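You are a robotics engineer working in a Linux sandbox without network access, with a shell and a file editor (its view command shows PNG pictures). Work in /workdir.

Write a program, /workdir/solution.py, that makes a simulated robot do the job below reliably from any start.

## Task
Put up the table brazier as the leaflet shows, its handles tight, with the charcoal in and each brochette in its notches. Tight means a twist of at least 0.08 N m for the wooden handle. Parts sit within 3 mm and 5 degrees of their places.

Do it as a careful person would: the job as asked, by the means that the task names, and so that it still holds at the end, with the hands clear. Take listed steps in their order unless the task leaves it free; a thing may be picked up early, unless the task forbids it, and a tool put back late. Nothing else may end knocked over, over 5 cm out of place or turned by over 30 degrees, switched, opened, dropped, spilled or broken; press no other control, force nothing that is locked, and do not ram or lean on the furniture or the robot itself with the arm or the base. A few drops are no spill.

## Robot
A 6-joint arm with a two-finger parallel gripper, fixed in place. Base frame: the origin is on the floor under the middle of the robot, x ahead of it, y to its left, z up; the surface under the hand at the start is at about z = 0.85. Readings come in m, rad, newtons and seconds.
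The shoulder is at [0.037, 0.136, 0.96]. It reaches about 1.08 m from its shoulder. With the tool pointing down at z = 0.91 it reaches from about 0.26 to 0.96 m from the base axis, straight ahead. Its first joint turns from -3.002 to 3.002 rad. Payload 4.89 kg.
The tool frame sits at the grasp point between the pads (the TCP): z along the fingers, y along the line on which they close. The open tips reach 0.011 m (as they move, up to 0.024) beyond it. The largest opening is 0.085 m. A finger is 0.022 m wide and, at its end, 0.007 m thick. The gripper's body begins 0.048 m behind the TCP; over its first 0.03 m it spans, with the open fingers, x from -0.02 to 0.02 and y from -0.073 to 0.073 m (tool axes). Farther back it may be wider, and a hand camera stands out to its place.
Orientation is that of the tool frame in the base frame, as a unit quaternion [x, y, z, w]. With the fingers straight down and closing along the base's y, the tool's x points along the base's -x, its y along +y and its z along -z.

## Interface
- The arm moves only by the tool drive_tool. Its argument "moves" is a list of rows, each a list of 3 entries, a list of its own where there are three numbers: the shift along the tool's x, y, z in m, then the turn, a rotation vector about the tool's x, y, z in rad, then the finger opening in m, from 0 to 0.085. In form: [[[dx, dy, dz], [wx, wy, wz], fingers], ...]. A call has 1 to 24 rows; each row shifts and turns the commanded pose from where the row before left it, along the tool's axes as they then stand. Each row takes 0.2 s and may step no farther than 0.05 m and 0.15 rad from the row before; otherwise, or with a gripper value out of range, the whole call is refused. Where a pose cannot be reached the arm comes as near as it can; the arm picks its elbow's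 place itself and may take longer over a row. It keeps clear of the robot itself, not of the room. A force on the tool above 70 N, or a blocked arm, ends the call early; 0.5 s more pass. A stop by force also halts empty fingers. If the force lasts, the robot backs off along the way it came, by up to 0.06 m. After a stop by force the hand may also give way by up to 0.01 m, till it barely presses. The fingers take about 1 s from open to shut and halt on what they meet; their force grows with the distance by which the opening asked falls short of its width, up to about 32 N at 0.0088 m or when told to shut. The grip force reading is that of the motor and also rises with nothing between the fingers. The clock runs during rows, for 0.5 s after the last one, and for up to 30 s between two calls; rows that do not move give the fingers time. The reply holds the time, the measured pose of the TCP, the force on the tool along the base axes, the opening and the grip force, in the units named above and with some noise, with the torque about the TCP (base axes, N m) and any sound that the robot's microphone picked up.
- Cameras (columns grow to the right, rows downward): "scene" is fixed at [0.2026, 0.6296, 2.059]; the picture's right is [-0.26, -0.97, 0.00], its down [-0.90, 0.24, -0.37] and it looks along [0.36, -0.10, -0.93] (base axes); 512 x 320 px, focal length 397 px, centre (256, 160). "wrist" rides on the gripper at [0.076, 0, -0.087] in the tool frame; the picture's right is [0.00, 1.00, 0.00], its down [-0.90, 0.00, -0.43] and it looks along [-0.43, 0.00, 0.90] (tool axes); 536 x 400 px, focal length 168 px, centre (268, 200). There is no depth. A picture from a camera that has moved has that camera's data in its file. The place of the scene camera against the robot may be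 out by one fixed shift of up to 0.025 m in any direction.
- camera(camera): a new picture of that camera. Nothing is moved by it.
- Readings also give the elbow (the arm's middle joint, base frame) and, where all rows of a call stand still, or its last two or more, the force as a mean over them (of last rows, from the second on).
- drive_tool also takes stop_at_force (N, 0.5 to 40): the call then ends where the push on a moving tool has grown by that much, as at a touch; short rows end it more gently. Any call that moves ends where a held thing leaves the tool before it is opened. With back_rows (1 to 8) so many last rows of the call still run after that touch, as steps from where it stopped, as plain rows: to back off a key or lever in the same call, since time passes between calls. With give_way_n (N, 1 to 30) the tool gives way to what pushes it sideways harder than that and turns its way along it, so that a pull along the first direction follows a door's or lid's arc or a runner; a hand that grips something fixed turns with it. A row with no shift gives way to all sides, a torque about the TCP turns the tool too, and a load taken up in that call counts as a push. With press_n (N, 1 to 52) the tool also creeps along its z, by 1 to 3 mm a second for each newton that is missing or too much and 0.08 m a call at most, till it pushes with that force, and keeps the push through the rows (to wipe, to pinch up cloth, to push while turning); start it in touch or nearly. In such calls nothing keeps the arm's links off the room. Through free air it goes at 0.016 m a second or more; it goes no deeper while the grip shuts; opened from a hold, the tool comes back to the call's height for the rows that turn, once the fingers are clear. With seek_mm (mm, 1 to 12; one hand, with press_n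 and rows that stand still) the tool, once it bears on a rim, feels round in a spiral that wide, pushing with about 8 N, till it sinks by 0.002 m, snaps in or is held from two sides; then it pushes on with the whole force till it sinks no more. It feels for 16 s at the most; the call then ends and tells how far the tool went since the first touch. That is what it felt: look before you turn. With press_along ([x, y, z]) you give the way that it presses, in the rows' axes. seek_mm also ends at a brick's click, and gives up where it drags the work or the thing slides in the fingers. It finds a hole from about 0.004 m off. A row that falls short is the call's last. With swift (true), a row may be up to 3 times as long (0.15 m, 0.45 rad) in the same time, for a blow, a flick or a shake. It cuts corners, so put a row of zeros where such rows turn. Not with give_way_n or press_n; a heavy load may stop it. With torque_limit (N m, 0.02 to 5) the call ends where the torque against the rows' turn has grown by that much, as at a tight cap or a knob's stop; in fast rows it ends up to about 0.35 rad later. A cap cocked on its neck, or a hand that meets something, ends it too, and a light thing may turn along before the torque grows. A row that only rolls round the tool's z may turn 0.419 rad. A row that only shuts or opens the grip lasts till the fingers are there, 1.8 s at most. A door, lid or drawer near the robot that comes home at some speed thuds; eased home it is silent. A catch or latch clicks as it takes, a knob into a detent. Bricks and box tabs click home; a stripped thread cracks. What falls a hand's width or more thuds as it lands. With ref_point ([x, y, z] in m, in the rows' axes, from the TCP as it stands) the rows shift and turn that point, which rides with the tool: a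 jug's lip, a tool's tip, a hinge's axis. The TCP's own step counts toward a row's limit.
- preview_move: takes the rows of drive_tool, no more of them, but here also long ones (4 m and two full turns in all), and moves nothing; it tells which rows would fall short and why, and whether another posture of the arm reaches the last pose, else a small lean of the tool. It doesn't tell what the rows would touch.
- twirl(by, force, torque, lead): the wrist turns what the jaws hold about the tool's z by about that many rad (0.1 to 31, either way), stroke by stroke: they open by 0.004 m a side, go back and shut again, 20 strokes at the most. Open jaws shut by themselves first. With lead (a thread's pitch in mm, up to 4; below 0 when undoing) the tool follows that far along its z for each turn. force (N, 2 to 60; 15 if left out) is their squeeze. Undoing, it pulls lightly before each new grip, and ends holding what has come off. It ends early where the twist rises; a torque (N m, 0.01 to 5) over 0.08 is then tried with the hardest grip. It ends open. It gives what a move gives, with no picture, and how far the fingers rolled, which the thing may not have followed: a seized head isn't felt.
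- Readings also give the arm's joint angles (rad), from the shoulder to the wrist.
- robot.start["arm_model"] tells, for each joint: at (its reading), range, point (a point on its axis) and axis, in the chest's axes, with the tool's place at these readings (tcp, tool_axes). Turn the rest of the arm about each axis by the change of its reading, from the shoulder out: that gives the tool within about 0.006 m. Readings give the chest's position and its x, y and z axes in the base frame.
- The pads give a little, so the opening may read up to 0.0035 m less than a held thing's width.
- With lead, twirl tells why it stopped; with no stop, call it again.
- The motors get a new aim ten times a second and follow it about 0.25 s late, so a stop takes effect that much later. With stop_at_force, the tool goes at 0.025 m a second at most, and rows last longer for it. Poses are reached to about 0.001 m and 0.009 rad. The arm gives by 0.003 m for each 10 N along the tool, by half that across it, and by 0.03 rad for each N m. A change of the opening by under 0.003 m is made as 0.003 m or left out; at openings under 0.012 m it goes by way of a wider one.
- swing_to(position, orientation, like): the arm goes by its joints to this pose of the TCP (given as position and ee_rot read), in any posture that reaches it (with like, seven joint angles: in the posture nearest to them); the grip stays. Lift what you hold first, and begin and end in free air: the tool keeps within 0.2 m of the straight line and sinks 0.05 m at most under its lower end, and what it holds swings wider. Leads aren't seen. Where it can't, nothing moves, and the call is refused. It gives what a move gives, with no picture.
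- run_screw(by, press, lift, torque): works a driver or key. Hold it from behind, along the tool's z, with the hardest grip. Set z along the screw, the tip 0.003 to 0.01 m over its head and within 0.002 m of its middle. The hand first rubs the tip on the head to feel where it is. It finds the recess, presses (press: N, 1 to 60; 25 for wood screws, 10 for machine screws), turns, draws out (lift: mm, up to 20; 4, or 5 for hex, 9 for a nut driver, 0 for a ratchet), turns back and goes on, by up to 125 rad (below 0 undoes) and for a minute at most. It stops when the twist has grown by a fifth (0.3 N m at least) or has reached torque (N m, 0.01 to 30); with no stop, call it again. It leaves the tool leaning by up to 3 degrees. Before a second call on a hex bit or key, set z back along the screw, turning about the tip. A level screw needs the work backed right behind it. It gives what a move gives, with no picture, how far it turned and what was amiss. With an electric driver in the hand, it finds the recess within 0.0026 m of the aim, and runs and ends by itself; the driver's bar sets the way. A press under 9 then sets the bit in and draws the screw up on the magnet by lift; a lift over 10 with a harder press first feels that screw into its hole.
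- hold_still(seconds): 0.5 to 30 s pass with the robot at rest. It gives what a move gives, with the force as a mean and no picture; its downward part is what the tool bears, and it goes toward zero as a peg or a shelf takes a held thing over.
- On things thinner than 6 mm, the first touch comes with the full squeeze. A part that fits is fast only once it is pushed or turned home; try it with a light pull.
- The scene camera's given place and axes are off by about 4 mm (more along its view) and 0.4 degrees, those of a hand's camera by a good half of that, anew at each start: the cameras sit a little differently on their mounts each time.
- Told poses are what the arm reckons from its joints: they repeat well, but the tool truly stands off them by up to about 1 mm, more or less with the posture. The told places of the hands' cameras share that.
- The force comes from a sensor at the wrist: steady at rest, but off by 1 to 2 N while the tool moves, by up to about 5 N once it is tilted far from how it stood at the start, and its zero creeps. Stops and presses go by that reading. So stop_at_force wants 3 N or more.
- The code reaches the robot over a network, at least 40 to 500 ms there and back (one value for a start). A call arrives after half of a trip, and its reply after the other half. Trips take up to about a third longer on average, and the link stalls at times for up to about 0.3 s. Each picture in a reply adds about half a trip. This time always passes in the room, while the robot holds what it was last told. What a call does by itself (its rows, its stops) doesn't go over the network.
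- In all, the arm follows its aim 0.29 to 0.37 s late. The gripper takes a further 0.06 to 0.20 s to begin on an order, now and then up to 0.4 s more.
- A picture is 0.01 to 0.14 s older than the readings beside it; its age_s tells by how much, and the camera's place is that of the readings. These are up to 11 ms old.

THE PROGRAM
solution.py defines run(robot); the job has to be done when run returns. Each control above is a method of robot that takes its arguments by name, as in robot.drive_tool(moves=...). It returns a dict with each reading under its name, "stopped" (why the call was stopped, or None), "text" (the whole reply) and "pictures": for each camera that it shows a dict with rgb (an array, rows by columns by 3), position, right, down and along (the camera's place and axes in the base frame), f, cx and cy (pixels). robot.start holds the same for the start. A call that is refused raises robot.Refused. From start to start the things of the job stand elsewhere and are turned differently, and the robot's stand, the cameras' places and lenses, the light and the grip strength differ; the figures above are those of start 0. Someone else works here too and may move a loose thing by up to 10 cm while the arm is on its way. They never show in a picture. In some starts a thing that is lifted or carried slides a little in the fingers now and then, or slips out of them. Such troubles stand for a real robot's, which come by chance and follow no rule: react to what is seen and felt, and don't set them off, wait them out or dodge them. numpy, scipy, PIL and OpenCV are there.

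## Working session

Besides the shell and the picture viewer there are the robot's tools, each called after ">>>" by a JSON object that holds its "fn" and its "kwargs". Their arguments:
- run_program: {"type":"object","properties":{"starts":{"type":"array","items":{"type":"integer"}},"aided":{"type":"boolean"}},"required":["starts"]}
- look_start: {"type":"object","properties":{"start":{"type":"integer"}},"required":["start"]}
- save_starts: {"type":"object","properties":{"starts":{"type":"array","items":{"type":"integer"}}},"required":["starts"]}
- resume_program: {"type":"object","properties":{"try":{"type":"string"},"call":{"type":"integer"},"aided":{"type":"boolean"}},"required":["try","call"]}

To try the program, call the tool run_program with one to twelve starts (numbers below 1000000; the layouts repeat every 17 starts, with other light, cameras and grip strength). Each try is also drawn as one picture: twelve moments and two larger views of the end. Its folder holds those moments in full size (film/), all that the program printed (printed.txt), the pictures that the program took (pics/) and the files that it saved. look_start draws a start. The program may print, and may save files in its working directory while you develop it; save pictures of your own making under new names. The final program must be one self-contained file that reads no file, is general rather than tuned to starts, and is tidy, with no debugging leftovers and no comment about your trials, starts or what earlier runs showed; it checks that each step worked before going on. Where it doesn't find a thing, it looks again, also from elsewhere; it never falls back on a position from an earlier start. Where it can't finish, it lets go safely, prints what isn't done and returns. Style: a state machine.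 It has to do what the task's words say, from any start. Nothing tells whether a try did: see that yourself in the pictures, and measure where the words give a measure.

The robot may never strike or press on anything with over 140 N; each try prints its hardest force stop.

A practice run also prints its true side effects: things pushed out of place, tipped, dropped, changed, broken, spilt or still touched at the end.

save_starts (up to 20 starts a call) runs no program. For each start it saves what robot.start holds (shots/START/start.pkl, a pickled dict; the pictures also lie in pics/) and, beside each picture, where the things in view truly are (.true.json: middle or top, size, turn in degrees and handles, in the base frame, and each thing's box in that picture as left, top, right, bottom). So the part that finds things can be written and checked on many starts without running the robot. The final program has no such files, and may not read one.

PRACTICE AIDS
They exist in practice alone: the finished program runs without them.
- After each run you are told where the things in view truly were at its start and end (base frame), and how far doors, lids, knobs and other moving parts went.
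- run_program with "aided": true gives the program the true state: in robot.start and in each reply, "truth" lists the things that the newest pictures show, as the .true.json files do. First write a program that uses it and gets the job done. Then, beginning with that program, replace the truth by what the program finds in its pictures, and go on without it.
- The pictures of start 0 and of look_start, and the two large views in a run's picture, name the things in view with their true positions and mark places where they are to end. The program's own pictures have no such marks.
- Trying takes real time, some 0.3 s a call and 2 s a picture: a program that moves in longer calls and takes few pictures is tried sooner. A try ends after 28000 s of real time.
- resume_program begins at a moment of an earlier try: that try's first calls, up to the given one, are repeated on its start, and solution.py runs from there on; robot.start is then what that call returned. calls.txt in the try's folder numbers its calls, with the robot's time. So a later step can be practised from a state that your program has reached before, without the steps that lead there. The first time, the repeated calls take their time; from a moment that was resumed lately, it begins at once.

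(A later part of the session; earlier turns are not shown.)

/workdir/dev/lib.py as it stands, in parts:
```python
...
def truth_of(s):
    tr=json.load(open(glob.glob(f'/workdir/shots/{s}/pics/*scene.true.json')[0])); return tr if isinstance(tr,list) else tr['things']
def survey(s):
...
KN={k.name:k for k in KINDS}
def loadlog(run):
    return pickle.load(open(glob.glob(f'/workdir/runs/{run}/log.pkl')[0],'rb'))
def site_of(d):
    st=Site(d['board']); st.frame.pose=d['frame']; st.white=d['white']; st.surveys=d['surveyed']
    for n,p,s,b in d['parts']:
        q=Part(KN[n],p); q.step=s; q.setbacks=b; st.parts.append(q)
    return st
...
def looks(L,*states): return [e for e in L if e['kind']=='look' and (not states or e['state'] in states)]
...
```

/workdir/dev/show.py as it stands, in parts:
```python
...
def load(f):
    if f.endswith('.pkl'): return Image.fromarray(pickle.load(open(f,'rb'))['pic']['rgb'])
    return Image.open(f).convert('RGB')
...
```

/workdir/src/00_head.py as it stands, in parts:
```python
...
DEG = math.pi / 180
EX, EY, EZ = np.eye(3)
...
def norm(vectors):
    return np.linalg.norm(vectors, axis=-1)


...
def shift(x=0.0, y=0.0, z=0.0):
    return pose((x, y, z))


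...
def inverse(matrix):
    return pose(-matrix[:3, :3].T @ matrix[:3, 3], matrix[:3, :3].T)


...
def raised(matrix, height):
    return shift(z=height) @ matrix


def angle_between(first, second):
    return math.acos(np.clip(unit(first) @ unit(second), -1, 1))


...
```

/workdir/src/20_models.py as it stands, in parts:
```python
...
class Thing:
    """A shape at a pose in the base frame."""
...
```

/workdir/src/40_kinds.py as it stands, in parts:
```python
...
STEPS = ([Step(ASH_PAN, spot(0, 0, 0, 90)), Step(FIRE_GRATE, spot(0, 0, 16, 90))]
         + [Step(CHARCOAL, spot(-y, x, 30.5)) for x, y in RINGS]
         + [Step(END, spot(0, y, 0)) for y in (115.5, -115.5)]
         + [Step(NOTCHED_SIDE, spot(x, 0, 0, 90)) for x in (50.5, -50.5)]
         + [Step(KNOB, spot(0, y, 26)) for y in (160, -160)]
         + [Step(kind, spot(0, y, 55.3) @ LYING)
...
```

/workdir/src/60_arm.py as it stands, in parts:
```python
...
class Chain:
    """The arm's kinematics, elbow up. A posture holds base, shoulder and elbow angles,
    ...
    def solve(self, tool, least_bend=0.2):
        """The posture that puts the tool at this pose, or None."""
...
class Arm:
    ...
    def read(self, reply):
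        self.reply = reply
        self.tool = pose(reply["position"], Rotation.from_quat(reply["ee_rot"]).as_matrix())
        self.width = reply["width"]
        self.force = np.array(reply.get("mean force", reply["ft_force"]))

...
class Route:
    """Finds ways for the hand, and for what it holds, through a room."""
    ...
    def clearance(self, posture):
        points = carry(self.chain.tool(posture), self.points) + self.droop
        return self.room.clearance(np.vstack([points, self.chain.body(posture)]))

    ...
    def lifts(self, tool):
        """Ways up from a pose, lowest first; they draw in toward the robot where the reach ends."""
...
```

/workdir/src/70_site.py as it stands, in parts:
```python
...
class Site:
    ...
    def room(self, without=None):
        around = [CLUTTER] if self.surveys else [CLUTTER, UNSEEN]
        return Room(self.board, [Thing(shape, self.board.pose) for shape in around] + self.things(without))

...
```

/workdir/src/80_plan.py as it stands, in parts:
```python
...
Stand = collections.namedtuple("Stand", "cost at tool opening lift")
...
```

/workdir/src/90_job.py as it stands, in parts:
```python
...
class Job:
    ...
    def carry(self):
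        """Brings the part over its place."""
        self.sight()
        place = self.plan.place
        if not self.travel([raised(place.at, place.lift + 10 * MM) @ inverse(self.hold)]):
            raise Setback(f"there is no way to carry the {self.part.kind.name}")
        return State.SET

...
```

```bash
cd /workdir && cat dev/hook.py dev/lib.py dev/ed.py dev/build.sh dev/res.py dev/t13.py dev/par.sh; cat v/t13.txt | head -100
```

```text
# ======== dev hook
import pickle,time,base64,zlib
np.set_printoptions(precision=1,suppress=True,linewidth=170)
LOG=[]; VERB=[]
def say(*a): VERB.append(' '.join(str(x) for x in a))
class Counted:
    def __init__(s,r): s._r=r; s.calls=CALL0; s.start=r.start; s.Refused=r.Refused; s.truth=r.start.get('truth')
    def __getattr__(s,n):
        f=getattr(s._r,n)
        def g(**k):
            s.calls+=1; rep=f(**k)
            if rep.get('truth'): s.truth=rep['truth']
            if n!='camera' and rep.get('stopped'): say('   stop',s.calls,rep['stopped'][:45],np.array(rep['ft_force']))
            if n=='twirl': say('   twirl',rep.get('fingers rolled'),rep.get('strokes'),rep['position'][2],rep['wrist_torque'])
            if n!='camera' and 'ound' in rep['text'] : say('   text',s.calls,rep['text'][-200:])
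            return rep
        return g
def truth_near(robot,p):
    c=[x for x in robot.truth or [] if p.kind.name in x['name'] and norm(np.array(x['centre'])-p.middle)<0.025]
    return min(c,key=lambda x:norm(np.array(x['centre'])-p.middle),default=None)
def snap(job):
    st=job.site
    if st is None: return None
    return dict(board=st.board.pose,frame=st.frame.pose,white=st.white,surveyed=st.surveys,corr=job.arm.correction,aim=job.arm.aim,opening=job.arm.opening,
        parts=[(p.kind.name,p.pose,p.step,p.setbacks) for p in st.parts],part=st.parts.index(job.part) if job.part in st.parts else None,step=job.step,hold=job.hold,taken=job.taken,
        plan=job.plan and (job.plan.cost,tuple(job.plan.grasp),tuple(job.plan.pick),tuple(job.plan.place),job.plan.final))
def restore(job,d):
    K={k.name:k for k in KINDS}; st=job.site=Site(d['board']); st.frame.pose=d['frame']; st.white=d['white']; st.surveys=d['surveyed']
    job.arm.correction=d['corr']; job.arm.aim=d['aim']; job.arm.opening=d['opening']
    for n,p,s,b in d['parts']:
        q=Part(K[n],p); q.step=s; q.setbacks=b; st.parts.append(q)
    job.part=None if d['part'] is None else st.parts[d['part']]; job.step=d['step']; job.hold=d['hold']; job.taken=d.get('taken',d['hold'])
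    if d['plan']: c,g,a,b,f=d['plan']; job.plan=Plan(c,Grasp(*g),Stand(*a),Stand(*b),f)
RESUME=None; STOP=None; CALL0=0
def run(robot):
    t0=time.time(); robot=Counted(robot); job=Job(robot); state=State.LOCATE; cur=[state]
    if RESUME:
        name,d=pickle.loads(zlib.decompress(base64.b64decode(RESUME))); restore(job,d); state=State[name]
    look=job.arm.look
    def logged():
        pic=robot.camera(camera='wrist')['pictures']['wrist']; a=job.arm
        LOG.append(dict(kind='look',call=robot.calls,state=cur[0].name,pic={k:v for k,v in pic.items() if k!='rgb'},png=cv2.imencode('.png',np.asarray(pic['rgb']))[1],tool=a.tool,width=a.width,snap=snap(job),truth=robot.truth))
        return View(pic,a.correction,Thing(hand(a.width,whole=False),a.tool))
    job.arm.look=logged
    held=Site.held
    def err(p):
        tr=truth_near(robot,p); f=job.site.frame.pose[:3,3]; off=np.r_[np.round((f[:2]-(.642,.365))/.025)*.025+(.642,.365),.892]-f
        return '' if tr is None else 'err %s t%s'%((p.middle+off-tr['centre'])*1e3,tr['tilt'])
    def held2(s,part,taken,width,view):
        r=held(s,part,taken,width,view); d=between(inverse(taken),inverse(r)); P=job.arm.tool@r
        say('   held',robot.calls,d[:3]*1e3,d[3:5]/DEG,'sup %.2f w %.1f f %.0f'%(support(part.shape,P,[view],s.things(part)),width*1e3,job.arm.reply['finger_force']),err(Part(part.kind,P)))
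        return r
    Site.held=held2
    lower=job.lower
    def lower2(target):
        h=lower(target); P=job.arm.tool@job.hold; say('   lower',robot.calls,'h %.1f'%(h*1e3),'drift',(target[:3,3]-job.plan.place.at[:3,3])*1e3,'off',(P[:2,3]-target[:2,3])*1e3); return h
    job.lower=lower2
    try:
        while state is not State.DONE:
            cur[0]=state; LOG.append(dict(kind='state',call=robot.calls,state=state.name,snap=snap(job)))
            if STOP and STOP(job,state): break
            was=state
            try: state=getattr(job,state.name.lower())()
            except (Setback,robot.Refused) as e:
                print(robot.calls,'step',job.step,state.name,str(e)[:110]); say('!!',robot.calls,state.name,e); state=job.setback(state,e) if hasattr(job,'setback') else State.RECOVER
                continue
            p=job.part
            if was is State.EXAMINE:
                pl=job.plan; say(robot.calls,'step',job.step,p.kind.name,carry(inverse(job.site.board.pose),p.middle)*1e3,'tilt %.0f'%(angle_between(p.pose[:3,2],EZ)/DEG),'merit %.2f'%job.site.merit(p.kind,p.pose,job.views,job.site.things(p)),'plan %.1f lean %d final %d'%(pl.cost,pl.grasp.lean,pl.final),err(p),'t %.0f'%(time.time()-t0))
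            if was is State.CHECK:
                seat=job.site.frame.pose@STEPS[job.step].seat; FR0=shift(*np.round((job.site.frame.pose[:2,3]-(.642,.365))/.025)*.025+(.642,.365),.892); tr=truth_near(robot,p); fr=FR0
                say('   check',robot.calls,(p.middle-carry(seat,p.shape.middle))*1e3,'%.1f'%(p.misfit(seat)[1]/DEG),'grate' if p.kind is CHARCOAL else '',(job.site.seat(job.step)[:2,3]-seat[:2,3])*1e3 if p.kind is CHARCOAL else '','true',tr and (np.array(tr['centre'])-carry(fr@STEPS[job.step].seat,p.shape.middle))*1e3,tr and tr.get('tilt'))
            if was is State.SURVEY: say('survey',robot.calls,[(k.name,job.site.missing(k)) for k in KINDS if job.site.missing(k)],job.site.frame.pose[:3,3]*1e3,'t %.0f'%(time.time()-t0))
    finally:
        print('end',robot.calls,'undone',job.site and job.site.undone(),'t %.0f'%(time.time()-t0))
        pickle.dump(LOG,open('log.pkl','wb')); open('verbose.txt','w').write('\n'.join(VERB)+'\n')
import glob,pickle,json,sys,time
for _f in sorted(glob.glob('/workdir/src/*.py')): exec(compile(open(_f).read(),_f,'exec'))
from PIL import Image, ImageDraw
np.set_printoptions(precision=4,suppress=True,linewidth=170)
def overlay(view,things,others=(),crop=None,s=2,gamma=0.75,label='',hand_too=False):
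    I=Image.fromarray((255*(np.clip(view.image,0,255)/255.)**gamma).astype('u1'))
    crop=crop or (0,0,*I.size); I=I.crop(crop); I=I.resize((int(I.size[0]*s),int(I.size[1]*s)),Image.BICUBIC); d=ImageDraw.Draw(I)
    def dots(P,col):
        for u,w in (view.pixels(P)[0]+.5-crop[:2])*s: d.rectangle([u-.4,w-.4,u+.4,w+.4],fill=col)
    for t in things:
        tr=Tracing(t.shape,t.pose,view,[o for o in others if o is not t]); dots(carry(t.pose,tr.points),'cyan')
    if hand_too:
        g=view.gripper; dots(carry(g.pose,g.shape.shown(carry(inverse(g.pose),view.eye))[0]),'yellow')
    d.text((3,3),label,fill='red'); return I
def cat(ims,cols,out='/workdir/v/o.png'):
    w=max(i.size[0] for i in ims);h=max(i.size[1] for i in ims)
    M=Image.new('RGB',(w*min(cols,len(ims)),h*((len(ims)+cols-1)//cols)))
    for k,i in enumerate(ims): M.paste(i,((k%cols)*w,(k//cols)*h))
    M.save(out)
def oldview(f,corr=HOME):
    d=pickle.load(open(f,'rb')); return View(d['pic'],corr,Thing(hand(d.get('width',0.085),False),pose(d['p'],d['R'])))
def truth_of(s):
    tr=json.load(open(glob.glob(f'/workdir/shots/{s}/pics/*scene.true.json')[0])); return tr if isinstance(tr,list) else tr['things']
def survey(s):
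    d=pickle.load(open(f'/workdir/runs/009_start{s}/survey.pkl','rb'))
    vs=[View(v['pic'],HOME,Thing(hand(v['width'],False),v['tool'])) for v in d['views']]
    F=d['F'].copy(); dz=0.8922-F[2,3]; F[2,3]=0.8922; F[:3,:3]=np.eye(3)
    corr=inverse(CAMERA_MOUNT)@shift(z=-dz)@CAMERA_MOUNT
    for v in vs: v.camera=v.told@corr
    F=fit(FRAME,F,vs,(),belief((10,10,0.05),(0.02,0.02,3)),recalibrate=True)
    truth={}
    for v in d['views']:
        for t in v['truth']: truth[(t['name'],tuple(np.round(t['centre'],2)))]=t
    return F,[v for v,w in zip(vs,d['views']) if w['tag']=='S'],[v for v,w in zip(vs,d['views']) if w['tag']=='C'],list(truth.values())
KN={k.name:k for k in KINDS}
def loadlog(run):
    return pickle.load(open(glob.glob(f'/workdir/runs/{run}/log.pkl')[0],'rb'))
def site_of(d):
    st=Site(d['board']); st.frame.pose=d['frame']; st.white=d['white']; st.surveys=d['surveyed']
    for n,p,s,b in d['parts']:
        q=Part(KN[n],p); q.step=s; q.setbacks=b; st.parts.append(q)
    return st
def view_of(e,corr=None):
    pic=dict(e['pic'],rgb=cv2.imdecode(e['png'],1))
    return View(pic,e['snap']['corr'] if corr is None else corr,Thing(hand(e['width'],False),e['tool']))
def looks(L,*states): return [e for e in L if e['kind']=='look' and (not states or e['state'] in states)]
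def after(L,e): return next((x for x in L if x['kind']=='state' and x['call']>=e['call']),e)
def sub(f,a,b):
    s=open(f).read(); assert s.count(a)==1,(f,a,s.count(a)); open(f,'w').write(s.replace(a,b))
def cut(f,a,b,new):
    s=open(f).read(); i=s.index(a); j=s.index(b,i) if b else len(s); open(f,'w').write(s[:i]+new+s[j:])
HEAD,SHAPE,MODELS,VISION,KINDS,ROOM,SEARCH,ARM,SITE,PLAN,JOB=sorted(__import__('glob').glob('/workdir/src/*.py'))
HOOK='/workdir/dev/hook.py'
#!/bin/bash
# build.sh [hook files...]
cd /workdir; cat src/*.py "$@" > solution.py; python3 -c "import ast;ast.parse(open('solution.py').read())" && wc -l solution.py
# res.py run call -> dev/resume.py ; prints the call to resume from (first state at or after call)
import pickle,sys,zlib,base64,glob
L=pickle.load(open(f'/workdir/runs/{sys.argv[1]}/log.pkl','rb'))
c=int(sys.argv[2]); want=sys.argv[3] if len(sys.argv)>3 else None
e=next(e for e in L if e['kind']=='state' and e['call']>=c and want in (None,e['state']))
open('/workdir/dev/resume.py','w').write('\nRESUME=%r\nCALL0=%d\n'%(base64.b64encode(zlib.compress(pickle.dumps((e['state'],e['snap'])))).decode(),e['call']))
print(e['call'],e['state'],e['snap']['step'])
exec(open('/workdir/dev/lib.py').read())
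cv2.setNumThreads(1); K={k.name:k for k in KINDS}
for s in map(int,sys.argv[1:]):
    d=pickle.load(open(f'/workdir/runs/009_start{s}/survey.pkl','rb')); F=shift(*d['F'][:2,3],0.892); site=Site(raised(F,-0.03)); site.surveys=1
    ch=Chain(pickle.load(open(f'/workdir/shots/{s}/start.pkl','rb')))
    site.parts=[Part(K[n],p) for n,p in pickle.load(open(f'/workdir/v/parts{s}.pkl','rb'))]; out=[]; t=time.time()
    for st in STEPS:
        seat=F@st.seat
        part=min([p for p in site.parts if p.kind is st.kind and not p.step],key=lambda p:norm(p.middle-seat[:3,3]))
        for _ in range(4):
            pl=Planner(ch,site.room(part),part.kind).plan(part.pose,seat,part.kind.rests)
            if not pl: out.append(part.kind.name[:3]+'!!!'); break
            out.append('%s%s%.1f/%d'%(part.kind.name[:3],'' if pl.final else '>',pl.cost,pl.grasp.lean)); part.pose=pl.place.at
            if pl.final: break
        part.pose=seat; part.step=st
    print(s,' '.join(out),'%.0fs'%(time.time()-t),flush=True)
#!/bin/bash
# par.sh script "args1" "args2"
export OMP_NUM_THREADS=1 OPENBLAS_NUM_THREADS=1
python3 $1 $2 > /workdir/v/a.txt 2>&1 & python3 $1 $3 > /workdir/v/b.txt 2>&1; wait; cat /workdir/v/a.txt /workdir/v/b.txt
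1 ash3.4/30 gra0.5/0 bri0.8/0 bri0.9/0 bri!!! bri0.8/0 bri0.9/0 bri>3.6/15 bri5.1/58 end0.5/0 end0.2/0 not2.0/0 not2.5/0 han>4.1/55 han0.2/0 han>4.5/55 han0.4/0 kef1.4/0 chi1.6/0 pep1.5/0 pep3.5/0 chi1.2/0 kef0.8/0 26s
2 ash>6.2/30 ash1.8/10 gra2.5/20 bri0.9/0 bri1.1/0 bri1.0/0 bri1.1/0 bri5.8/58 bri1.0/0 end0.6/0 end0.2/0 not1.9/0 not3.3/0 han>5.4/15 han>3.5/55 han0.2/0 han>4.8/55 han0.4/0 kef1.2/0 chi1.4/0 pep1.6/0 pep2.6/0 chi1.2/0 kef1.6/0 36s
3 ash3.1/30 gra2.2/20 bri0.8/0 bri1.5/0 bri0.8/0 bri0.7/0 bri0.8/0 bri6.2/58 end0.5/0 end0.2/0 not2.0/0 not4.0/20 han>4.6/55 han0.3/0 han>5.0/55 han0.4/0 kef0.8/0 chi1.6/0 pep1.8/0 pep3.5/0 chi1.3/0 kef1.1/0 51s
4 ash5.0/40 gra1.8/10 bri1.0/0 bri>3.4/0 bri>3.9/58 bri0.8/0 bri1.5/0 bri0.8/0 bri5.6/58 bri0.7/0 end1.1/10 end0.1/0 not2.1/0 not6.0/30 han>6.1/55 han1.6/6 han>4.8/55 han0.4/0 kef1.2/0 chi1.6/0 pep1.7/0 pep2.6/0 chi1.6/0 kef1.1/0 294s
5 ash3.7/30 gra0.7/0 bri0.9/0 bri0.9/0 bri1.4/0 bri>1.9/0 bri4.5/58 bri0.9/0 bri0.8/0 end0.4/0 end0.1/0 not2.0/0 not2.5/0 han!!! han>5.4/55 han0.4/0 kef1.3/0 chi1.5/0 pep1.6/0 pep3.8/0 chi1.4/0 kef1.3/0 347s
6 ash1.5/10 gra0.7/0 bri0.8/0 bri0.8/0 bri0.8/0 bri0.9/0 bri0.8/0 bri!!! end0.5/0 end0.1/0 not2.0/0 not2.6/0 han>4.6/55 han0.2/0 han>5.1/55 han0.4/0 kef1.0/0 chi1.3/0 pep1.6/0 pep2.5/0 chi2.5/0 kef1.5/0 34s
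7 ash>6.6/40 ash1.1/0 gra1.4/10 bri0.9/0 bri>4.7/58 bri0.8/0 bri0.8/0 bri1.2/0 bri0.9/0 bri0.8/0 end0.5/0 end0.2/0 not2.0/0 not2.1/0 han>5.4/55 han0.2/0 han>4.7/55 han0.4/0 kef1.1/0 chi1.5/0 pep1.5/0 pep3.3/0 chi1.3/0 kef1.4/0 32s
8 ash>6.9/30 ash1.2/10 gra1.2/0 bri0.9/0 bri1.2/0 bri1.4/0 bri0.8/0 bri0.9/0 bri1.2/0 end0.6/0 end0.2/0 not1.9/0 not3.1/10 han>5.5/45 han0.2/0 han>5.5/55 han0.3/0 kef1.0/0 chi1.5/0 pep1.4/0 pep3.7/0 chi1.6/0 kef1.6/0 54s
9 ash>6.3/40 ash1.3/10 gra2.0/20 bri5.9/58 bri1.7/0 bri1.0/0 bri1.1/0 bri1.0/0 bri1.2/0 end0.5/0 end0.1/0 not3.1/10 not2.0/0 han>5.5/55 han0.3/0 han>4.3/55 han0.4/0 kef1.0/0 chi1.3/0 pep1.7/0 pep3.7/0 chi1.1/0 kef1.2/0 211s
10 ash>6.9/40 ash0.9/0 gra1.3/10 bri0.9/0 bri0.9/0 bri>3.9/15 bri5.1/58 bri5.2/58 bri0.9/0 bri0.7/0 end0.5/0 end0.2/0 not1.9/0 not2.1/0 han>1.7/0 han>3.6/55 han0.2/0 han>4.2/55 han0.4/0 kef1.0/0 chi1.5/0 pep1.7/0 pep3.5/0 chi1.3/0 kef1.5/0 419s
```

```bash
cd /workdir && cat > dev/t24.py <<'EOF'
exec(open('/workdir/dev/lib.py').read())
np.set_printoptions(precision=0,suppress=True)
lay={}
for s in range(17):
    g=glob.glob(f'/workdir/runs/017_start{s}/log.pkl')
    if g:
        L=pickle.load(open(g[0],'rb')); e=next(e for e in L if e['kind']=='state' and e['state']=='CHOOSE')
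        lay[s]=(e['snap']['frame'],[(n,p) for n,p,_,_ in e['snap']['parts']])
    elif glob.glob(f'/workdir/v/parts{s}.pkl'):
        d=pickle.load(open(f'/workdir/runs/009_start{s}/survey.pkl','rb')); lay[s]=(shift(*d['F'][:2,3],0.892),pickle.load(open(f'/workdir/v/parts{s}.pkl','rb')))
    else: print(s,'none'); continue
    F,P=lay[s]; B=raised(F,-0.03)
    print(s,F[:2,3]*1e3,' '.join('%s(%d,%d,%d|%d)'%(n[:3],*(carry(inverse(B)@p,KN[n].shape.middle)*1e3),angle_between(p[:3,2],EZ)/DEG) for n,p in P if n in('ash pan','grate','briquette','handle')))
pickle.dump(lay,open('/workdir/v/lay.pkl','wb'))
EOF
python3 dev/t24.py; ls shots
```

```text
0 [641. 365.] gra(0,300,11|0) ash(-60,456,7|0) bri(-147,-108,-1|0) bri(-179,-55,-1|0) bri(-113,153,11|0) bri(-194,-4,-1|0) bri(-137,90,0|0) bri(-84,-17,11|0) han(-176,-399,2|90) han(-194,-280,3|92)
1 [642. 365.] gra(-49,308,11|0) ash(-56,495,3|6) bri(-99,-90,11|1) bri(-158,-71,0|3) bri(-165,102,-1|1) bri(-90,15,11|1) bri(134,52,0|109) bri(-134,-152,3|83) han(-194,-407,3|92) han(-103,-244,15|91)
2 [692. 415.] gra(0,300,10|0) ash(-76,470,3|3) bri(-150,41,0|0) bri(-114,-126,10|1) bri(-187,-60,0|0) bri(-152,-15,0|1) bri(-194,-105,0|1) bri(-133,157,2|82) han(-146,-336,3|91) han(-170,-369,3|93)
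3 [742. 365.] gra(0,300,10|0) ash(-70,412,7|1) bri(-160,-113,-1|0) bri(-169,72,-1|0) bri(-189,-50,-1|1) bri(-150,21,-1|0) bri(-146,166,1|89) bri(-93,2,10|0) han(-175,-357,2|90) han(-171,-285,2|92)
4 [792. 365.] gra(-90,309,11|0) ash(-58,465,7|1) bri(-193,-134,-1|0) bri(-101,164,11|0) bri(-87,-152,10|0) bri(-154,-76,0|0) bri(-138,99,2|89) bri(-133,33,0|19) han(-153,-279,3|92) han(-190,-342,3|92)
5 [692. 316.] gra(0,300,11|0) ash(-17,501,3|6) bri(-177,-10,0|2) bri(-104,165,11|8) bri(-140,-133,1|87) bri(-87,19,11|2) bri(-178,-143,0|0) bri(-100,90,12|1) han(-147,-356,3|92) han(-95,-442,15|91)
6 [592. 315.] gra(-67,282,11|0) ash(-12,468,7|0) bri(-103,-60,12|1) bri(-155,-75,0|0) bri(-182,27,0|1) bri(-179,104,0|0) bri(-182,-147,0|5) bri(146,267,2|86) han(-170,-282,3|91) han(-114,-344,15|89)
7 [692. 364.] gra(0,300,10|0) ash(-28,473,3|6) bri(-162,84,-1|0) bri(-165,-50,-1|0) bri(-146,-123,-1|1) bri(-94,-169,10|0) bri(-86,-28,11|0) bri(-134,28,3|95) han(-170,-420,3|91) han(-149,-239,3|91)
8 [591. 465.] gra(-78,302,10|0) ash(-59,446,7|0) bri(-180,-108,-1|0) bri(-180,-53,-1|0) bri(-108,166,10|0) bri(-99,-3,10|0) bri(-176,115,-1|0) bri(-95,-78,11|0) han(-144,-418,3|91) han(-98,-255,14|91)
9 [742. 365.] gra(-27,309,10|0) ash(-54,485,2|5) bri(-184,-67,-1|0) bri(-175,-141,0|0) bri(-99,89,11|1) bri(-195,24,-1|2) bri(-93,135,10|1) bri(-136,11,1|106) han(-156,-342,3|92) han(-102,-263,14|90)
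10 [691. 365.] gra(-39,302,10|0) ash(6,500,2|4) bri(-149,6,-1|1) bri(-175,-55,-1|1) bri(-196,-152,-1|1) bri(-147,-155,1|89) bri(-99,89,10|0) bri(-132,156,4|88) han(-145,-292,3|91) han(-149,-431,3|88)
11 [592. 314.] gra(0,300,10|0) ash(0,415,6|1) bri(-114,-18,11|0) bri(-154,88,-1|0) bri(-182,-141,-1|1) bri(-182,-54,-1|1) bri(-144,173,2|89) bri(-99,30,11|0) han(-182,-383,2|90) han(-154,-355,3|90)
12 [691. 365.] gra(0,300,10|0) ash(-25,467,7|0) bri(-149,113,-1|0) bri(-146,-4,-1|1) bri(-99,149,10|0) bri(-100,-66,10|0) bri(-164,-145,-1|0) bri(-184,-66,-1|0) han(-191,-436,2|92) han(-131,-440,7|106)
13 none
14 none
15 [642. 415.] gra(0,300,10|0) ash(-81,474,4|15) bri(-152,47,0|0) bri(-185,-145,0|0) bri(-99,-149,11|0) bri(-163,-39,0|1) bri(-104,161,10|0) bri(-105,-83,11|0) han(-200,-269,2|91) han(-149,-381,2|90)
16 [742. 365.] gra(0,300,11|0) ash(-20,480,4|5) bri(-167,-113,-1|1) bri(-93,104,10|1) bri(-160,-22,-1|0) bri(-100,150,10|0) bri(-105,25,10|0) bri(-110,-87,10|1) han(-141,-374,2|92) han(-145,-284,2|91)
0
1
10
11
12
13
14
15
16
2
3
4
5
6
7
8
9
```

View /workdir/start0/pics/000_scene.png

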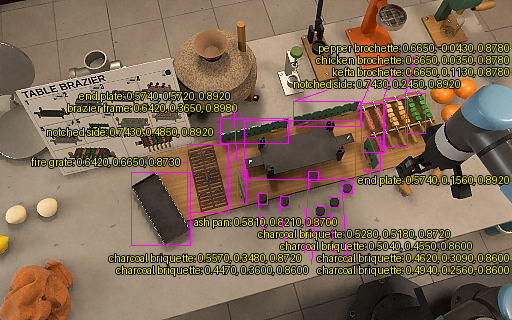

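```bash
cd /workdir && cat > dev/t25.py <<'EOF'
exec(open('/workdir/dev/lib.py').read())
for s in (1,6,13,14,18):
    try: T=truth_of(s)
    except Exception as e: print(s,'no'); continue
    f=next(t for t in T if 'frame' in t['name'])['centre']
    print(s,f,[(t['name'][:12],np.round((np.array(t['centre'])-(*f[:2],.862))*1e3).astype(int).tolist(),t.get('tilt')) for t in T if any(k in t['name'] for k in('briq','handle','pan','grate'))])
EOF
python3 dev/t25.py; cat runs/017_start15/verbose.txt | cut -c1-170 | head -40
```

```text
1 [0.642, 0.365, 0.898] [('ash pan', [-57, 495, 6], 6), ('fire grate', [-50, 308, 11], 0), ('charcoal bri', [133, 52, 4], 34), ('charcoal bri', [-165, 103, -2], 0), ('charcoal bri', [-159, -71, -2], 0), ('charcoal bri', [-91, 16, 10], 0), ('charcoal bri', [-100, -90, 10], 0), ('charcoal bri', [-135, -153, 3], 32)]
6 [0.592, 0.315, 0.898] [('ash pan', [-12, 468, 8], 0), ('fire grate', [-67, 283, 11], 0), ('charcoal bri', [147, 268, 2], 90), ('charcoal bri', [-179, 105, -2], 0), ('charcoal bri', [-104, -60, 10], 0), ('charcoal bri', [-182, -147, -2], 0), ('charcoal bri', [-183, 28, -2], 0), ('charcoal bri', [-156, -75, -2], 0)]
13 [0.742, 0.365, 0.898] [('ash pan', [-39, 475, 7], 7), ('fire grate', [0, 300, 11], 0), ('charcoal bri', [-100, 150, 10], 0), ('charcoal bri', [-175, 81, -2], 0), ('charcoal bri', [-198, 10, -2], 0), ('charcoal bri', [-189, -65, -2], 0), ('charcoal bri', [-144, 15, -2], 0), ('charcoal bri', [-113, -85, 10], 0)]
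14 [0.592, 0.315, 0.898] [('ash pan', [0, 415, 8], 0), ('fire grate', [0, 300, 11], 0), ('charcoal bri', [-100, 150, 10], 0), ('charcoal bri', [-193, 107, -2], 0), ('charcoal bri', [-152, 9, -2], 0), ('charcoal bri', [-195, -48, -2], 0), ('charcoal bri', [-85, -16, 10], 0), ('charcoal bri', [-103, -109, 10], 0)]
18 no
   stop 16 stopped in row 19: the force on the tool chan [0.  0.  0.5]
survey 38 [] [641.6 415.  892.2] t 570
43 step 0 ash pan [-81.  473.3   7.1] tilt 16 merit 0.81 plan 6.2 lean 40 final 0 err [0.3 0.4 0.2] t15 t 611
   held 52 [ 0.2  1.2 -0.1] [ 2.6 -0.1] sup 0.66 w 3.1 f 30 err [ 0.8 -0.8  0.2] t16
!! 52 CARRY there is no way to carry the ash pan
   held 54 [ 0.   1.5 -0.1] [ 2.8 -0.1] sup 0.65 w 3.1 f 31 err [-0.  -0.7 -0.6] t16
   held 56 [ 0.2  1.5 -0.1] [ 2.9 -0.1] sup 0.66 w 3.1 f 31 err [ 0.3 -0.7 -0.7] t16
   stop 61 stopped in row 16: the force on the tool chan [0.3 0.9 0.8]
   lower 61 h 0.1 drift [0. 0. 0.] off [ 0.4 -0.6]
68 step 0 ash pan [-80.5 473.2   7.5] tilt 17 merit 0.68 plan 6.2 lean 40 final 0 err [0.9 0.3 0.5] t16 t 705
   held 74 [-0.9  1.8 -0.3] [3.5 0.1] sup 0.66 w 3.1 f 31 err [ 0.1 -0.7  0.5] t16
!! 74 CARRY there is no way to carry the ash pan
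   held 76 [-0.7  1.8 -0.2] [3.9 0.1] sup 0.60 w 3.5 f 31 err [ 0.5 -0.9  0.5] t16
   held 78 [-0.5  1.8 -0.2] [4. 0.] sup 0.63 w 3.5 f 30 err [ 0.  -1.   0.7] t16
   lower 85 h -0.3 drift [0. 0. 0.] off [-1.   0.4]
93 step 0 ash pan [-81.  474.4   6.7] tilt 17 merit 0.76 plan 6.2 lean 40 final 0 err [ 0.4  0.4 -0.3] t16 t 801
!! 96 PICK the ash pan has been moved
survey 136 [] [641.6 415.  892.2] t 1030
140 step 0 ash pan [-67.1 522.1  -4.2] tilt 0 merit 0.73 plan 6.5 lean 40 final 0 err [ 0.3  0.2 -0.2] t0 t 1066
   held 148 [0.3 2.3 0.1] [ 4.3 -0. ] sup 0.26 w 3.1 f 31 err [ 0.   0.6 -6.6] t2
!! 148 CARRY there is no way to carry the ash pan
   held 150 [0.1 1.6 0.1] [2.3 0. ] sup 0.42 w 3.1 f 30 err [ 1.1 -0.3 -1.3] t3
   held 152 [0.1 1.6 0.1] [2.3 0.1] sup 0.46 w 3.1 f 31 err [ 1.1 -0.2 -1.2] t0
   lower 157 h -0.1 drift [0. 0. 0.] off [1.1 0.2]
165 step 0 ash pan [-66.3 523.   -4.3] tilt 0 merit 0.72 plan 6.6 lean 40 final 0 err [ 0.1  0.1 -0.3] t0 t 1153
   held 172 [-7.8  1.7 -9.1] [2.2 0.1] sup 0.38 w 3.1 f 30 err [ -0.3  -0.8 -14.4] t2
!! 172 CARRY there is no way to carry the ash pan
   held 174 [-0.5  1.3 -3.6] [ 2.  -8.3] sup 0.47 w 3.1 f 30 err [ 0.4 -2.2 -5.6] t2
   held 176 [0.3 1.8 0.1] [ 3.6 -0. ] sup 0.22 w 3.1 f 30 err [-0.1 -1.  -6.8] t8
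   lower 183 h -0.0 drift [0. 0. 0.] off [-0.3  0.7]
191 step 0 ash pan [-66.  526.2  -4.4] tilt 0 merit 0.71 plan 6.6 lean 40 final 0 err [ 0.4  0.2 -0.4] t0 t 1225
   held 199 [0.1 2.2 0.1] [ 4. -0.] sup 0.24 w 3.1 f 30 err [ 0.1 -0.2 -6.6] t2
!! 199 CARRY there is no way to carry the ash pan
   held 201 [-0.5  1.4 -3.6] [ 1.9 -8.3] sup 0.50 w 3.1 f 31 err [ 0.2 -1.9 -6.1] t2
   held 203 [0.3 1.8 0.1] [ 3.7 -0. ] sup 0.24 w 3.1 f 30 err [-0.1 -0.9 -7.2] t8
   lower 209 h -0.2 drift [0. 0. 0.] off [-1.1  0. ]
217 step 0 ash pan [-66.4 528.9  -4.2] tilt 0 merit 0.71 plan 6.6 lean 40 final 0 err [-0.1 -0.  -0.2] t0 t 1313
   held 225 [0.1 2.1 0.1] [ 4.2 -0. ] sup 0.29 w 3.1 f 30 err [-0.3 -0.4 -6.3] t2
!! 225 CARRY there is no way to carry the ash pan
   held 227 [0.2 2.2 0.1] [ 4.4 -0. ] sup 0.26 w 3.1 f 30 err [-0.5 -0.9 -6.5] t2
```

```bash
cd /workdir && cat > dev/t26.py <<'EOF'
exec(open('/workdir/dev/lib.py').read())
np.set_printoptions(precision=2,suppress=True)
L=loadlog('017_start15'); ch=Chain(pickle.load(open('/workdir/shots/15/start.pkl','rb')))
for c in (52,148):
    e=next(e for e in L if e['kind']=='state' and e['call']>=c and e['state']=='RECOVER'); d=e['snap']; st=site_of(d); p=st.parts[d['part']]
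    cst,g,a,b,f=d['plan']; a=Stand(*a); b=Stand(*b)
    r=Route(ch,st.room(p),0.003,Thing(p.shape,d['hold']))
    goal=raised(b.at,b.lift+.01)@inverse(d['hold'])
    print('aim',d['aim'][:3,3],d['aim'][:3,2],'goal',goal[:3,3],goal[:3,2],'lifts',a.lift,b.lift)
    for t in (a.tool,d['aim'],b.tool,goal):
        q=ch.solve(t,0.02); print(q, q is not None and r.clearance(q), [h for h,_ in r.lifts(t)])
    print('pan',a.at[:3,3],a.at[:3,0],b.at[:3,3],b.at[:3,0])
EOF
python3 dev/t26.py
```

```text
aim [0.46 0.89 0.91] [ 0.01  0.41 -0.91] goal [0.43 0.88 0.91] [ 0.64 -0.05 -0.77] lifts 0.014 0.014
[ 0.95  1.15  0.56 -0.36  0.24  0.56] -0.02390402544732062 [0, 0.025, 0.05, 0.08, 0.12, 0.17, 0.25]
[ 0.95  1.14  0.53 -0.36  0.24  0.56] -0.0030745419766180504 [0, 0.025, 0.05, 0.08, 0.12, 0.17, 0.25]
[ 1.18  1.3   0.36 -0.31 -0.64 -1.08] -0.02363009899699542 [0, 0.025, 0.05, 0.08, 0.12, 0.17, 0.25]
None False []
pan [0.56 0.89 0.86] [-1.    0.01 -0.  ] [0.44 0.78 0.85] [ 0.  1. -0.]
aim [0.47 0.93 0.9 ] [-0.01  0.64 -0.77] goal [0.43 0.88 0.91] [ 0.65 -0.08 -0.76] lifts 0.014 0.014
[ 0.93  1.23  0.58 -0.58  0.4   0.53] -0.033901257324819745 [0, 0.025, 0.05, 0.08, 0.12, 0.17, 0.25]
[ 0.93  1.21  0.56 -0.58  0.4   0.53] -0.014151641822102157 [0, 0.025, 0.05, 0.08, 0.12, 0.17, 0.25]
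[ 1.18  1.3   0.36 -0.31 -0.64 -1.08] -0.03354982595788869 [0, 0.025, 0.05, 0.08, 0.12, 0.17, 0.25]
None False []
pan [0.57 0.94 0.85] [-1.   -0.01  0.  ] [0.44 0.78 0.85] [ 0.  1. -0.]
```

```bash
cd /workdir && cat dev/t22.py; python3 dev/t22.py 2>&1 | cut -c1-200 | head -40
```

```text
# slip-outs: height of the part over the ground at the stop, robot time since the grip, and where it was found
exec(open('/workdir/dev/lib.py').read())
import re
np.set_printoptions(precision=0)
for run in sys.argv[1:]:
    L=loadlog(run); V=open(f'/workdir/runs/{run}/verbose.txt').read()
    for c in map(int,re.findall(r'stop (\d+) stopped in row \d+: the held',V)):
        e=next(e for e in L if e['kind']=='state' and e['call']>=c); sn=e['snap']; st=site_of(sn); p=st.parts[sn['part']]; B=inverse(sn['board'])
        pick=Stand(*sn['plan'][2]); P=sn['aim']@sn['hold']; m=carry(P,p.shape.middle); pre=[x for x in L if x['kind']=='state' and x['call']<c][-1]['state']
        nx=next((x for x in L if x['kind']=='state' and x['call']>c and x['state']=='PICK'),None); q=site_of(nx['snap']).parts[nx['snap']['part']] if nx else p
        print(run[4:],c,pre,p.kind.name,'from',carry(B@pick.at,p.shape.middle)*1e3,'at',carry(B,m)*1e3,'free %.0f'%(st.room(p).above(carry(P,p.shape.skin)).min()*1e3),'next',carry(B,q.middle)*1e3,'%.0f'%(angle_between(q.pose[:3,2],EZ)/DEG))
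```

```bash
cd /workdir && python3 dev/t22.py $(ls runs | grep 017) 2>&1 | cut -c1-200 | head -40; grep -h "held thing left" runs/017*/verbose.txt | head -3; sed -n 1,12p runs/017_start0/calls.txt
```

```text
start0 127 CARRY briquette from [-138.   90.   -1.] at [-112.   48.   68.] free 57 next [-114.  153.   11.] 0
start0 153 CARRY briquette from [-114.  153.   11.] at [-96.  92.  71.] free 61 next [-103.  121.   11.] 0
start0 291 CARRY briquette from [-146.   72.    2.] at [-191.   10.   40.] free 37 next [-188.   53.   -1.] 0
start0 315 CARRY briquette from [-188.   53.   -1.] at [-256.  -15.   51.] free 53 next [-216.   23.   -1.] 0
start0 395 PICK end plate from [ -1. 116.  53.] at [ -2. 116.  98.] free -6 next [  1. 115.  60.] 0
start0 541 CARRY handle from [-195. -280.    4.] at [-173. -123.   47.] free 34 next [-183. -167.    4.] 92
start0 744 CARRY chicken brochette from [  23. -330.   15.] at [  20. -190.  101.] free 88 next [  20. -245.   21.] 94
start10 338 CARRY end plate from [ -68. -209.   30.] at [-144. -196.   69.] free 39 next [ -77. -209.   30.] 3
start10 497 CARRY handle from [-198. -118.    3.] at [-233. -135.   35.] free 24 next [-299. -134.    3.] 92
start11 297 PICK end plate from [ -68. -209.   31.] at [ -68. -209.   51.] free 10 next [ -68. -209.   26.] 3
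start11 385 PICK notched side from [48.  0. 60.] at [47. -0. 96.] free -5 next [52.  1. 61.] 8
start12 87 PICK grate from [  0. 300.  11.] at [  1. 300.  31.] free 20 next [  0. 300.  11.] 0
start12 489 CARRY handle from [-201. -150.   11.] at [-134.  -77.   91.] free 80 next [-107.  -99.   15.] 92
start2 95 CARRY ash pan from [-192.  448.   -4.] at [-163.  403.   51.] free 42 next [-190.  444.   -4.] 0
start2 464 CARRY notched side from [ 100. -120.   31.] at [ 100. -119.   75.] free 34 next [  99. -115.   31.] 3
start2 775 PICK chicken brochette from [  23. -330.   16.] at [  23. -330.   36.] free 11 next [  22. -328.   16.] 90
start3 253 CARRY briquette from [-147.  166.    3.] at [-240.   19.   83.] free 79 next [-207.   62.    2.] 89
start3 592 PICK chicken brochette from [  24. -330.   16.] at [  24. -330.   36.] free 11 next [  23. -330.   15.] 91
   stop 127 stopped in row 6: the held thing left the too [-0.5  0.1 -0.3]
!! 127 CARRY the arm did not get through (stopped in row 6: the held thing left the tool; the commanded pose is now the measured one)
   stop 153 stopped in row 7: the held thing left the too [ 0.4 -0.1  0.5]
1 0.1 s camera
2 6.8 s drive_tool
3 6.8 s camera
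4 10.2 s drive_tool
5 10.3 s camera
6 14.2 s drive_tool
7 14.3 s camera
8 19.9 s drive_tool
9 20.0 s camera
10 25.0 s drive_tool
11 25.1 s camera
12 30.3 s drive_tool
```

```bash
cd /workdir && cat > dev/t27.py <<'EOF'
# last true places of the plates etc. in aided runs
exec(open('/workdir/dev/lib.py').read())
for run in sys.argv[1:]:
    L=loadlog(run); last={}
    f=L[-1]['snap']['frame'][:3,3]; F=shift(*np.round((f[:2]-(.642,.365))/.025)*.025+(.642,.365),.892)
    for e in looks(L):
        for t in e['truth'] or []:
            for k,s in enumerate(STEPS):
                m=carry(F@s.seat,s.kind.shape.middle)
                if s.kind.name in t['name'] and norm(t['centre']-m)<0.008: last[k]=((t['centre']-m)*1e3,t.get('tilt'),e['call'])
    print(run[9:],' '.join('%d(%.1f,%.1f|%s)'%(k,*last[k][0][:2],last[k][1]) for k in (8,9,10,11) if k in last),'|',' '.join('%.1f,%.1f,%.1f'%tuple(last[k][0]) for k in range(14,20) if k in last))
EOF
python3 dev/t27.py $(ls runs | grep 017); grep -h -A3 "step \(8\|9\|10\|11\) " runs/017_start7/verbose.txt | cut -c1-150 | head -5;  grep -h -B4 "off its place" runs/017_start{0,7,8,11}/verbose.txt | grep -v stop | cut -c1-130 | head -50
```

```text
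0 8(1.0,-0.5|0) 9(-1.0,-0.5|0) 10(0.5,0.0|0) 11(-0.5,-1.0|0) | 0.6,0.0,-0.3 0.6,0.0,-0.3 -0.4,0.0,-0.3
10 8(-0.0,-0.5|2) 9(-0.0,0.5|0) 10(0.5,0.0|0) 11(0.5,0.0|2) | 
11 8(0.0,-0.5|0) 9(0.0,1.5|2) 10(-0.5,-1.0|3) 11(-0.5,-1.0|0) | 
12 8(-0.0,-0.5|0) 9(-0.0,0.5|0) 10(-0.5,0.0|0) 11(-0.5,0.0|0) | -0.4,0.0,-0.3 1.6,0.0,-0.3 -0.4,0.0,-0.3
15  | 
16 8(0.0,-0.5|0) 9(-1.0,-0.5|0) 10(0.5,0.0|0) 11(0.5,0.0|0) | 1.6,0.0,-0.3 1.6,0.0,-0.3 2.6,0.0,-0.3
2 8(1.0,0.5|0) 9(-0.0,0.5|0) 10(-0.5,-1.0|0) 11(-0.5,-1.0|0) | 1.6,0.0,-0.3 0.6,0.0,-0.3 0.6,0.0,-0.3
3 8(0.0,0.5|0) 9(0.0,1.5|2) 10(-0.5,0.0|1) 11(0.5,0.0|0) | 1.6,1.0,-0.3 1.6,0.0,-0.3 0.6,0.0,-0.3
4 8(1.0,-0.5|0) 9(-1.0,-0.5|0) 10(-0.5,0.0|0) 11(0.5,0.0|0) | 0.6,0.0,-0.3 0.6,0.0,-0.3 0.6,0.0,-0.3
7 8(1.0,0.5|0) 9(-0.0,-0.5|0) 10(0.5,0.0|0) 11(1.5,0.0|0) | 0.6,-1.0,-0.3 0.6,0.0,-0.3 -0.4,0.0,-0.3
8 8(0.0,0.5|0) 9(-1.0,0.5|0) 10(-0.5,0.0|0) 11(-0.5,0.0|0) | 1.6,1.0,-0.3 0.6,0.0,-0.3 1.6,0.0,-0.3
9 8(0.0,0.5|0) 9(0.0,0.5|0) 10(0.5,0.0|0) 11(1.5,0.0|0) | 1.6,0.0,-0.3 1.6,0.0,-0.3 1.6,-1.0,-0.3
294 step 8 end plate [-68.  207.2  30.4] tilt 2 merit 0.81 plan 0.5 lean 0 final 1 err [0.1 0.2 0.4] t2 t 1478
   held 304 [ 0.   0.2 -0. ] [-0.  0.] sup 0.90 w 2.9 f 37 err [ 0.4 -0.2  1.1] t2
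   held 307 [0.  0.3 0. ] [0. 0.] sup 0.79 w 2.9 f 37 err [0.3 0.1 0.5] t0
   stop 314 stopped in row 16: the force on the tool chan [ 0.8 -0.1  0.2]
--
357 step 8 end plate [-67.6 206.6  30.5] tilt 2 merit 0.90 plan 0.5 lean 0 final 1 err [ 0.2 -0.5  0.4] t2 t 1693
   held 366 [-0.   0.1 -0. ] [ 0. -0.] sup 0.89 w 2.9 f 27 err [ 0.3 -0.5  0.4] t2
   held 369 [-0.   0.2 -0. ] [ 0. -0.] sup 0.68 w 2.9 f 26 err [0.2 0.7 0.2] t0
   lower 372 h 0.7 drift [ 0.3  0.3 -0.1] off [0.2 0. ]
!! 383 CHECK the end plate is off its place by 5.4 mm and 7.7 degrees
--
   held 304 [ 0.   0.2 -0. ] [-0.  0.] sup 0.90 w 2.9 f 37 err [ 0.4 -0.2  1.1] t2
   held 307 [0.  0.3 0. ] [0. 0.] sup 0.79 w 2.9 f 37 err [0.3 0.1 0.5] t0
   lower 314 h 0.6 drift [0.1 0.2 0. ] off [0.4 0.2]
!! 324 CHECK the end plate is off its place by 1.9 mm and 7.6 degrees
--
309 step 9 end plate [ -67.7 -209.2   30.4] tilt 2 merit 0.81 plan 0.3 lean 0 final 1 err [ 0.1 -0.1  0.4] t2 t 1517
   held 317 [ 0.  0. -0.] [0. 0.] sup 0.76 w 2.9 f 16 err [-0.1  0.1  0.5] t2
   held 321 [-0.   0.3 -0. ] [ 0. -0.] sup 0.70 w 2.9 f 16 err [ 0.4 -0.4  0.3] t0
   lower 326 h 0.5 drift [ 0.2 -0.2  0.1] off [-0.7 -0.3]
!! 338 CHECK the end plate is off its place by 1.3 mm and 4.6 degrees
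--
   held 352 [-0.  -0.1 -0. ] [-0.  0.] sup 0.83 w 3.0 f 27 err [-0.5  0.4  0.5] t2
   held 356 [-0.  -0.2  0. ] [-0. -0.] sup 0.54 w 3.0 f 26 err [-0.7  0.8 -0.2] t0
   lower 362 h 0.4 drift [ 0.1  0.3 -0.1] off [ 0.2 -0.3]
!! 373 CHECK the notched side is off its place by 1.6 mm and 8.0 degrees
```

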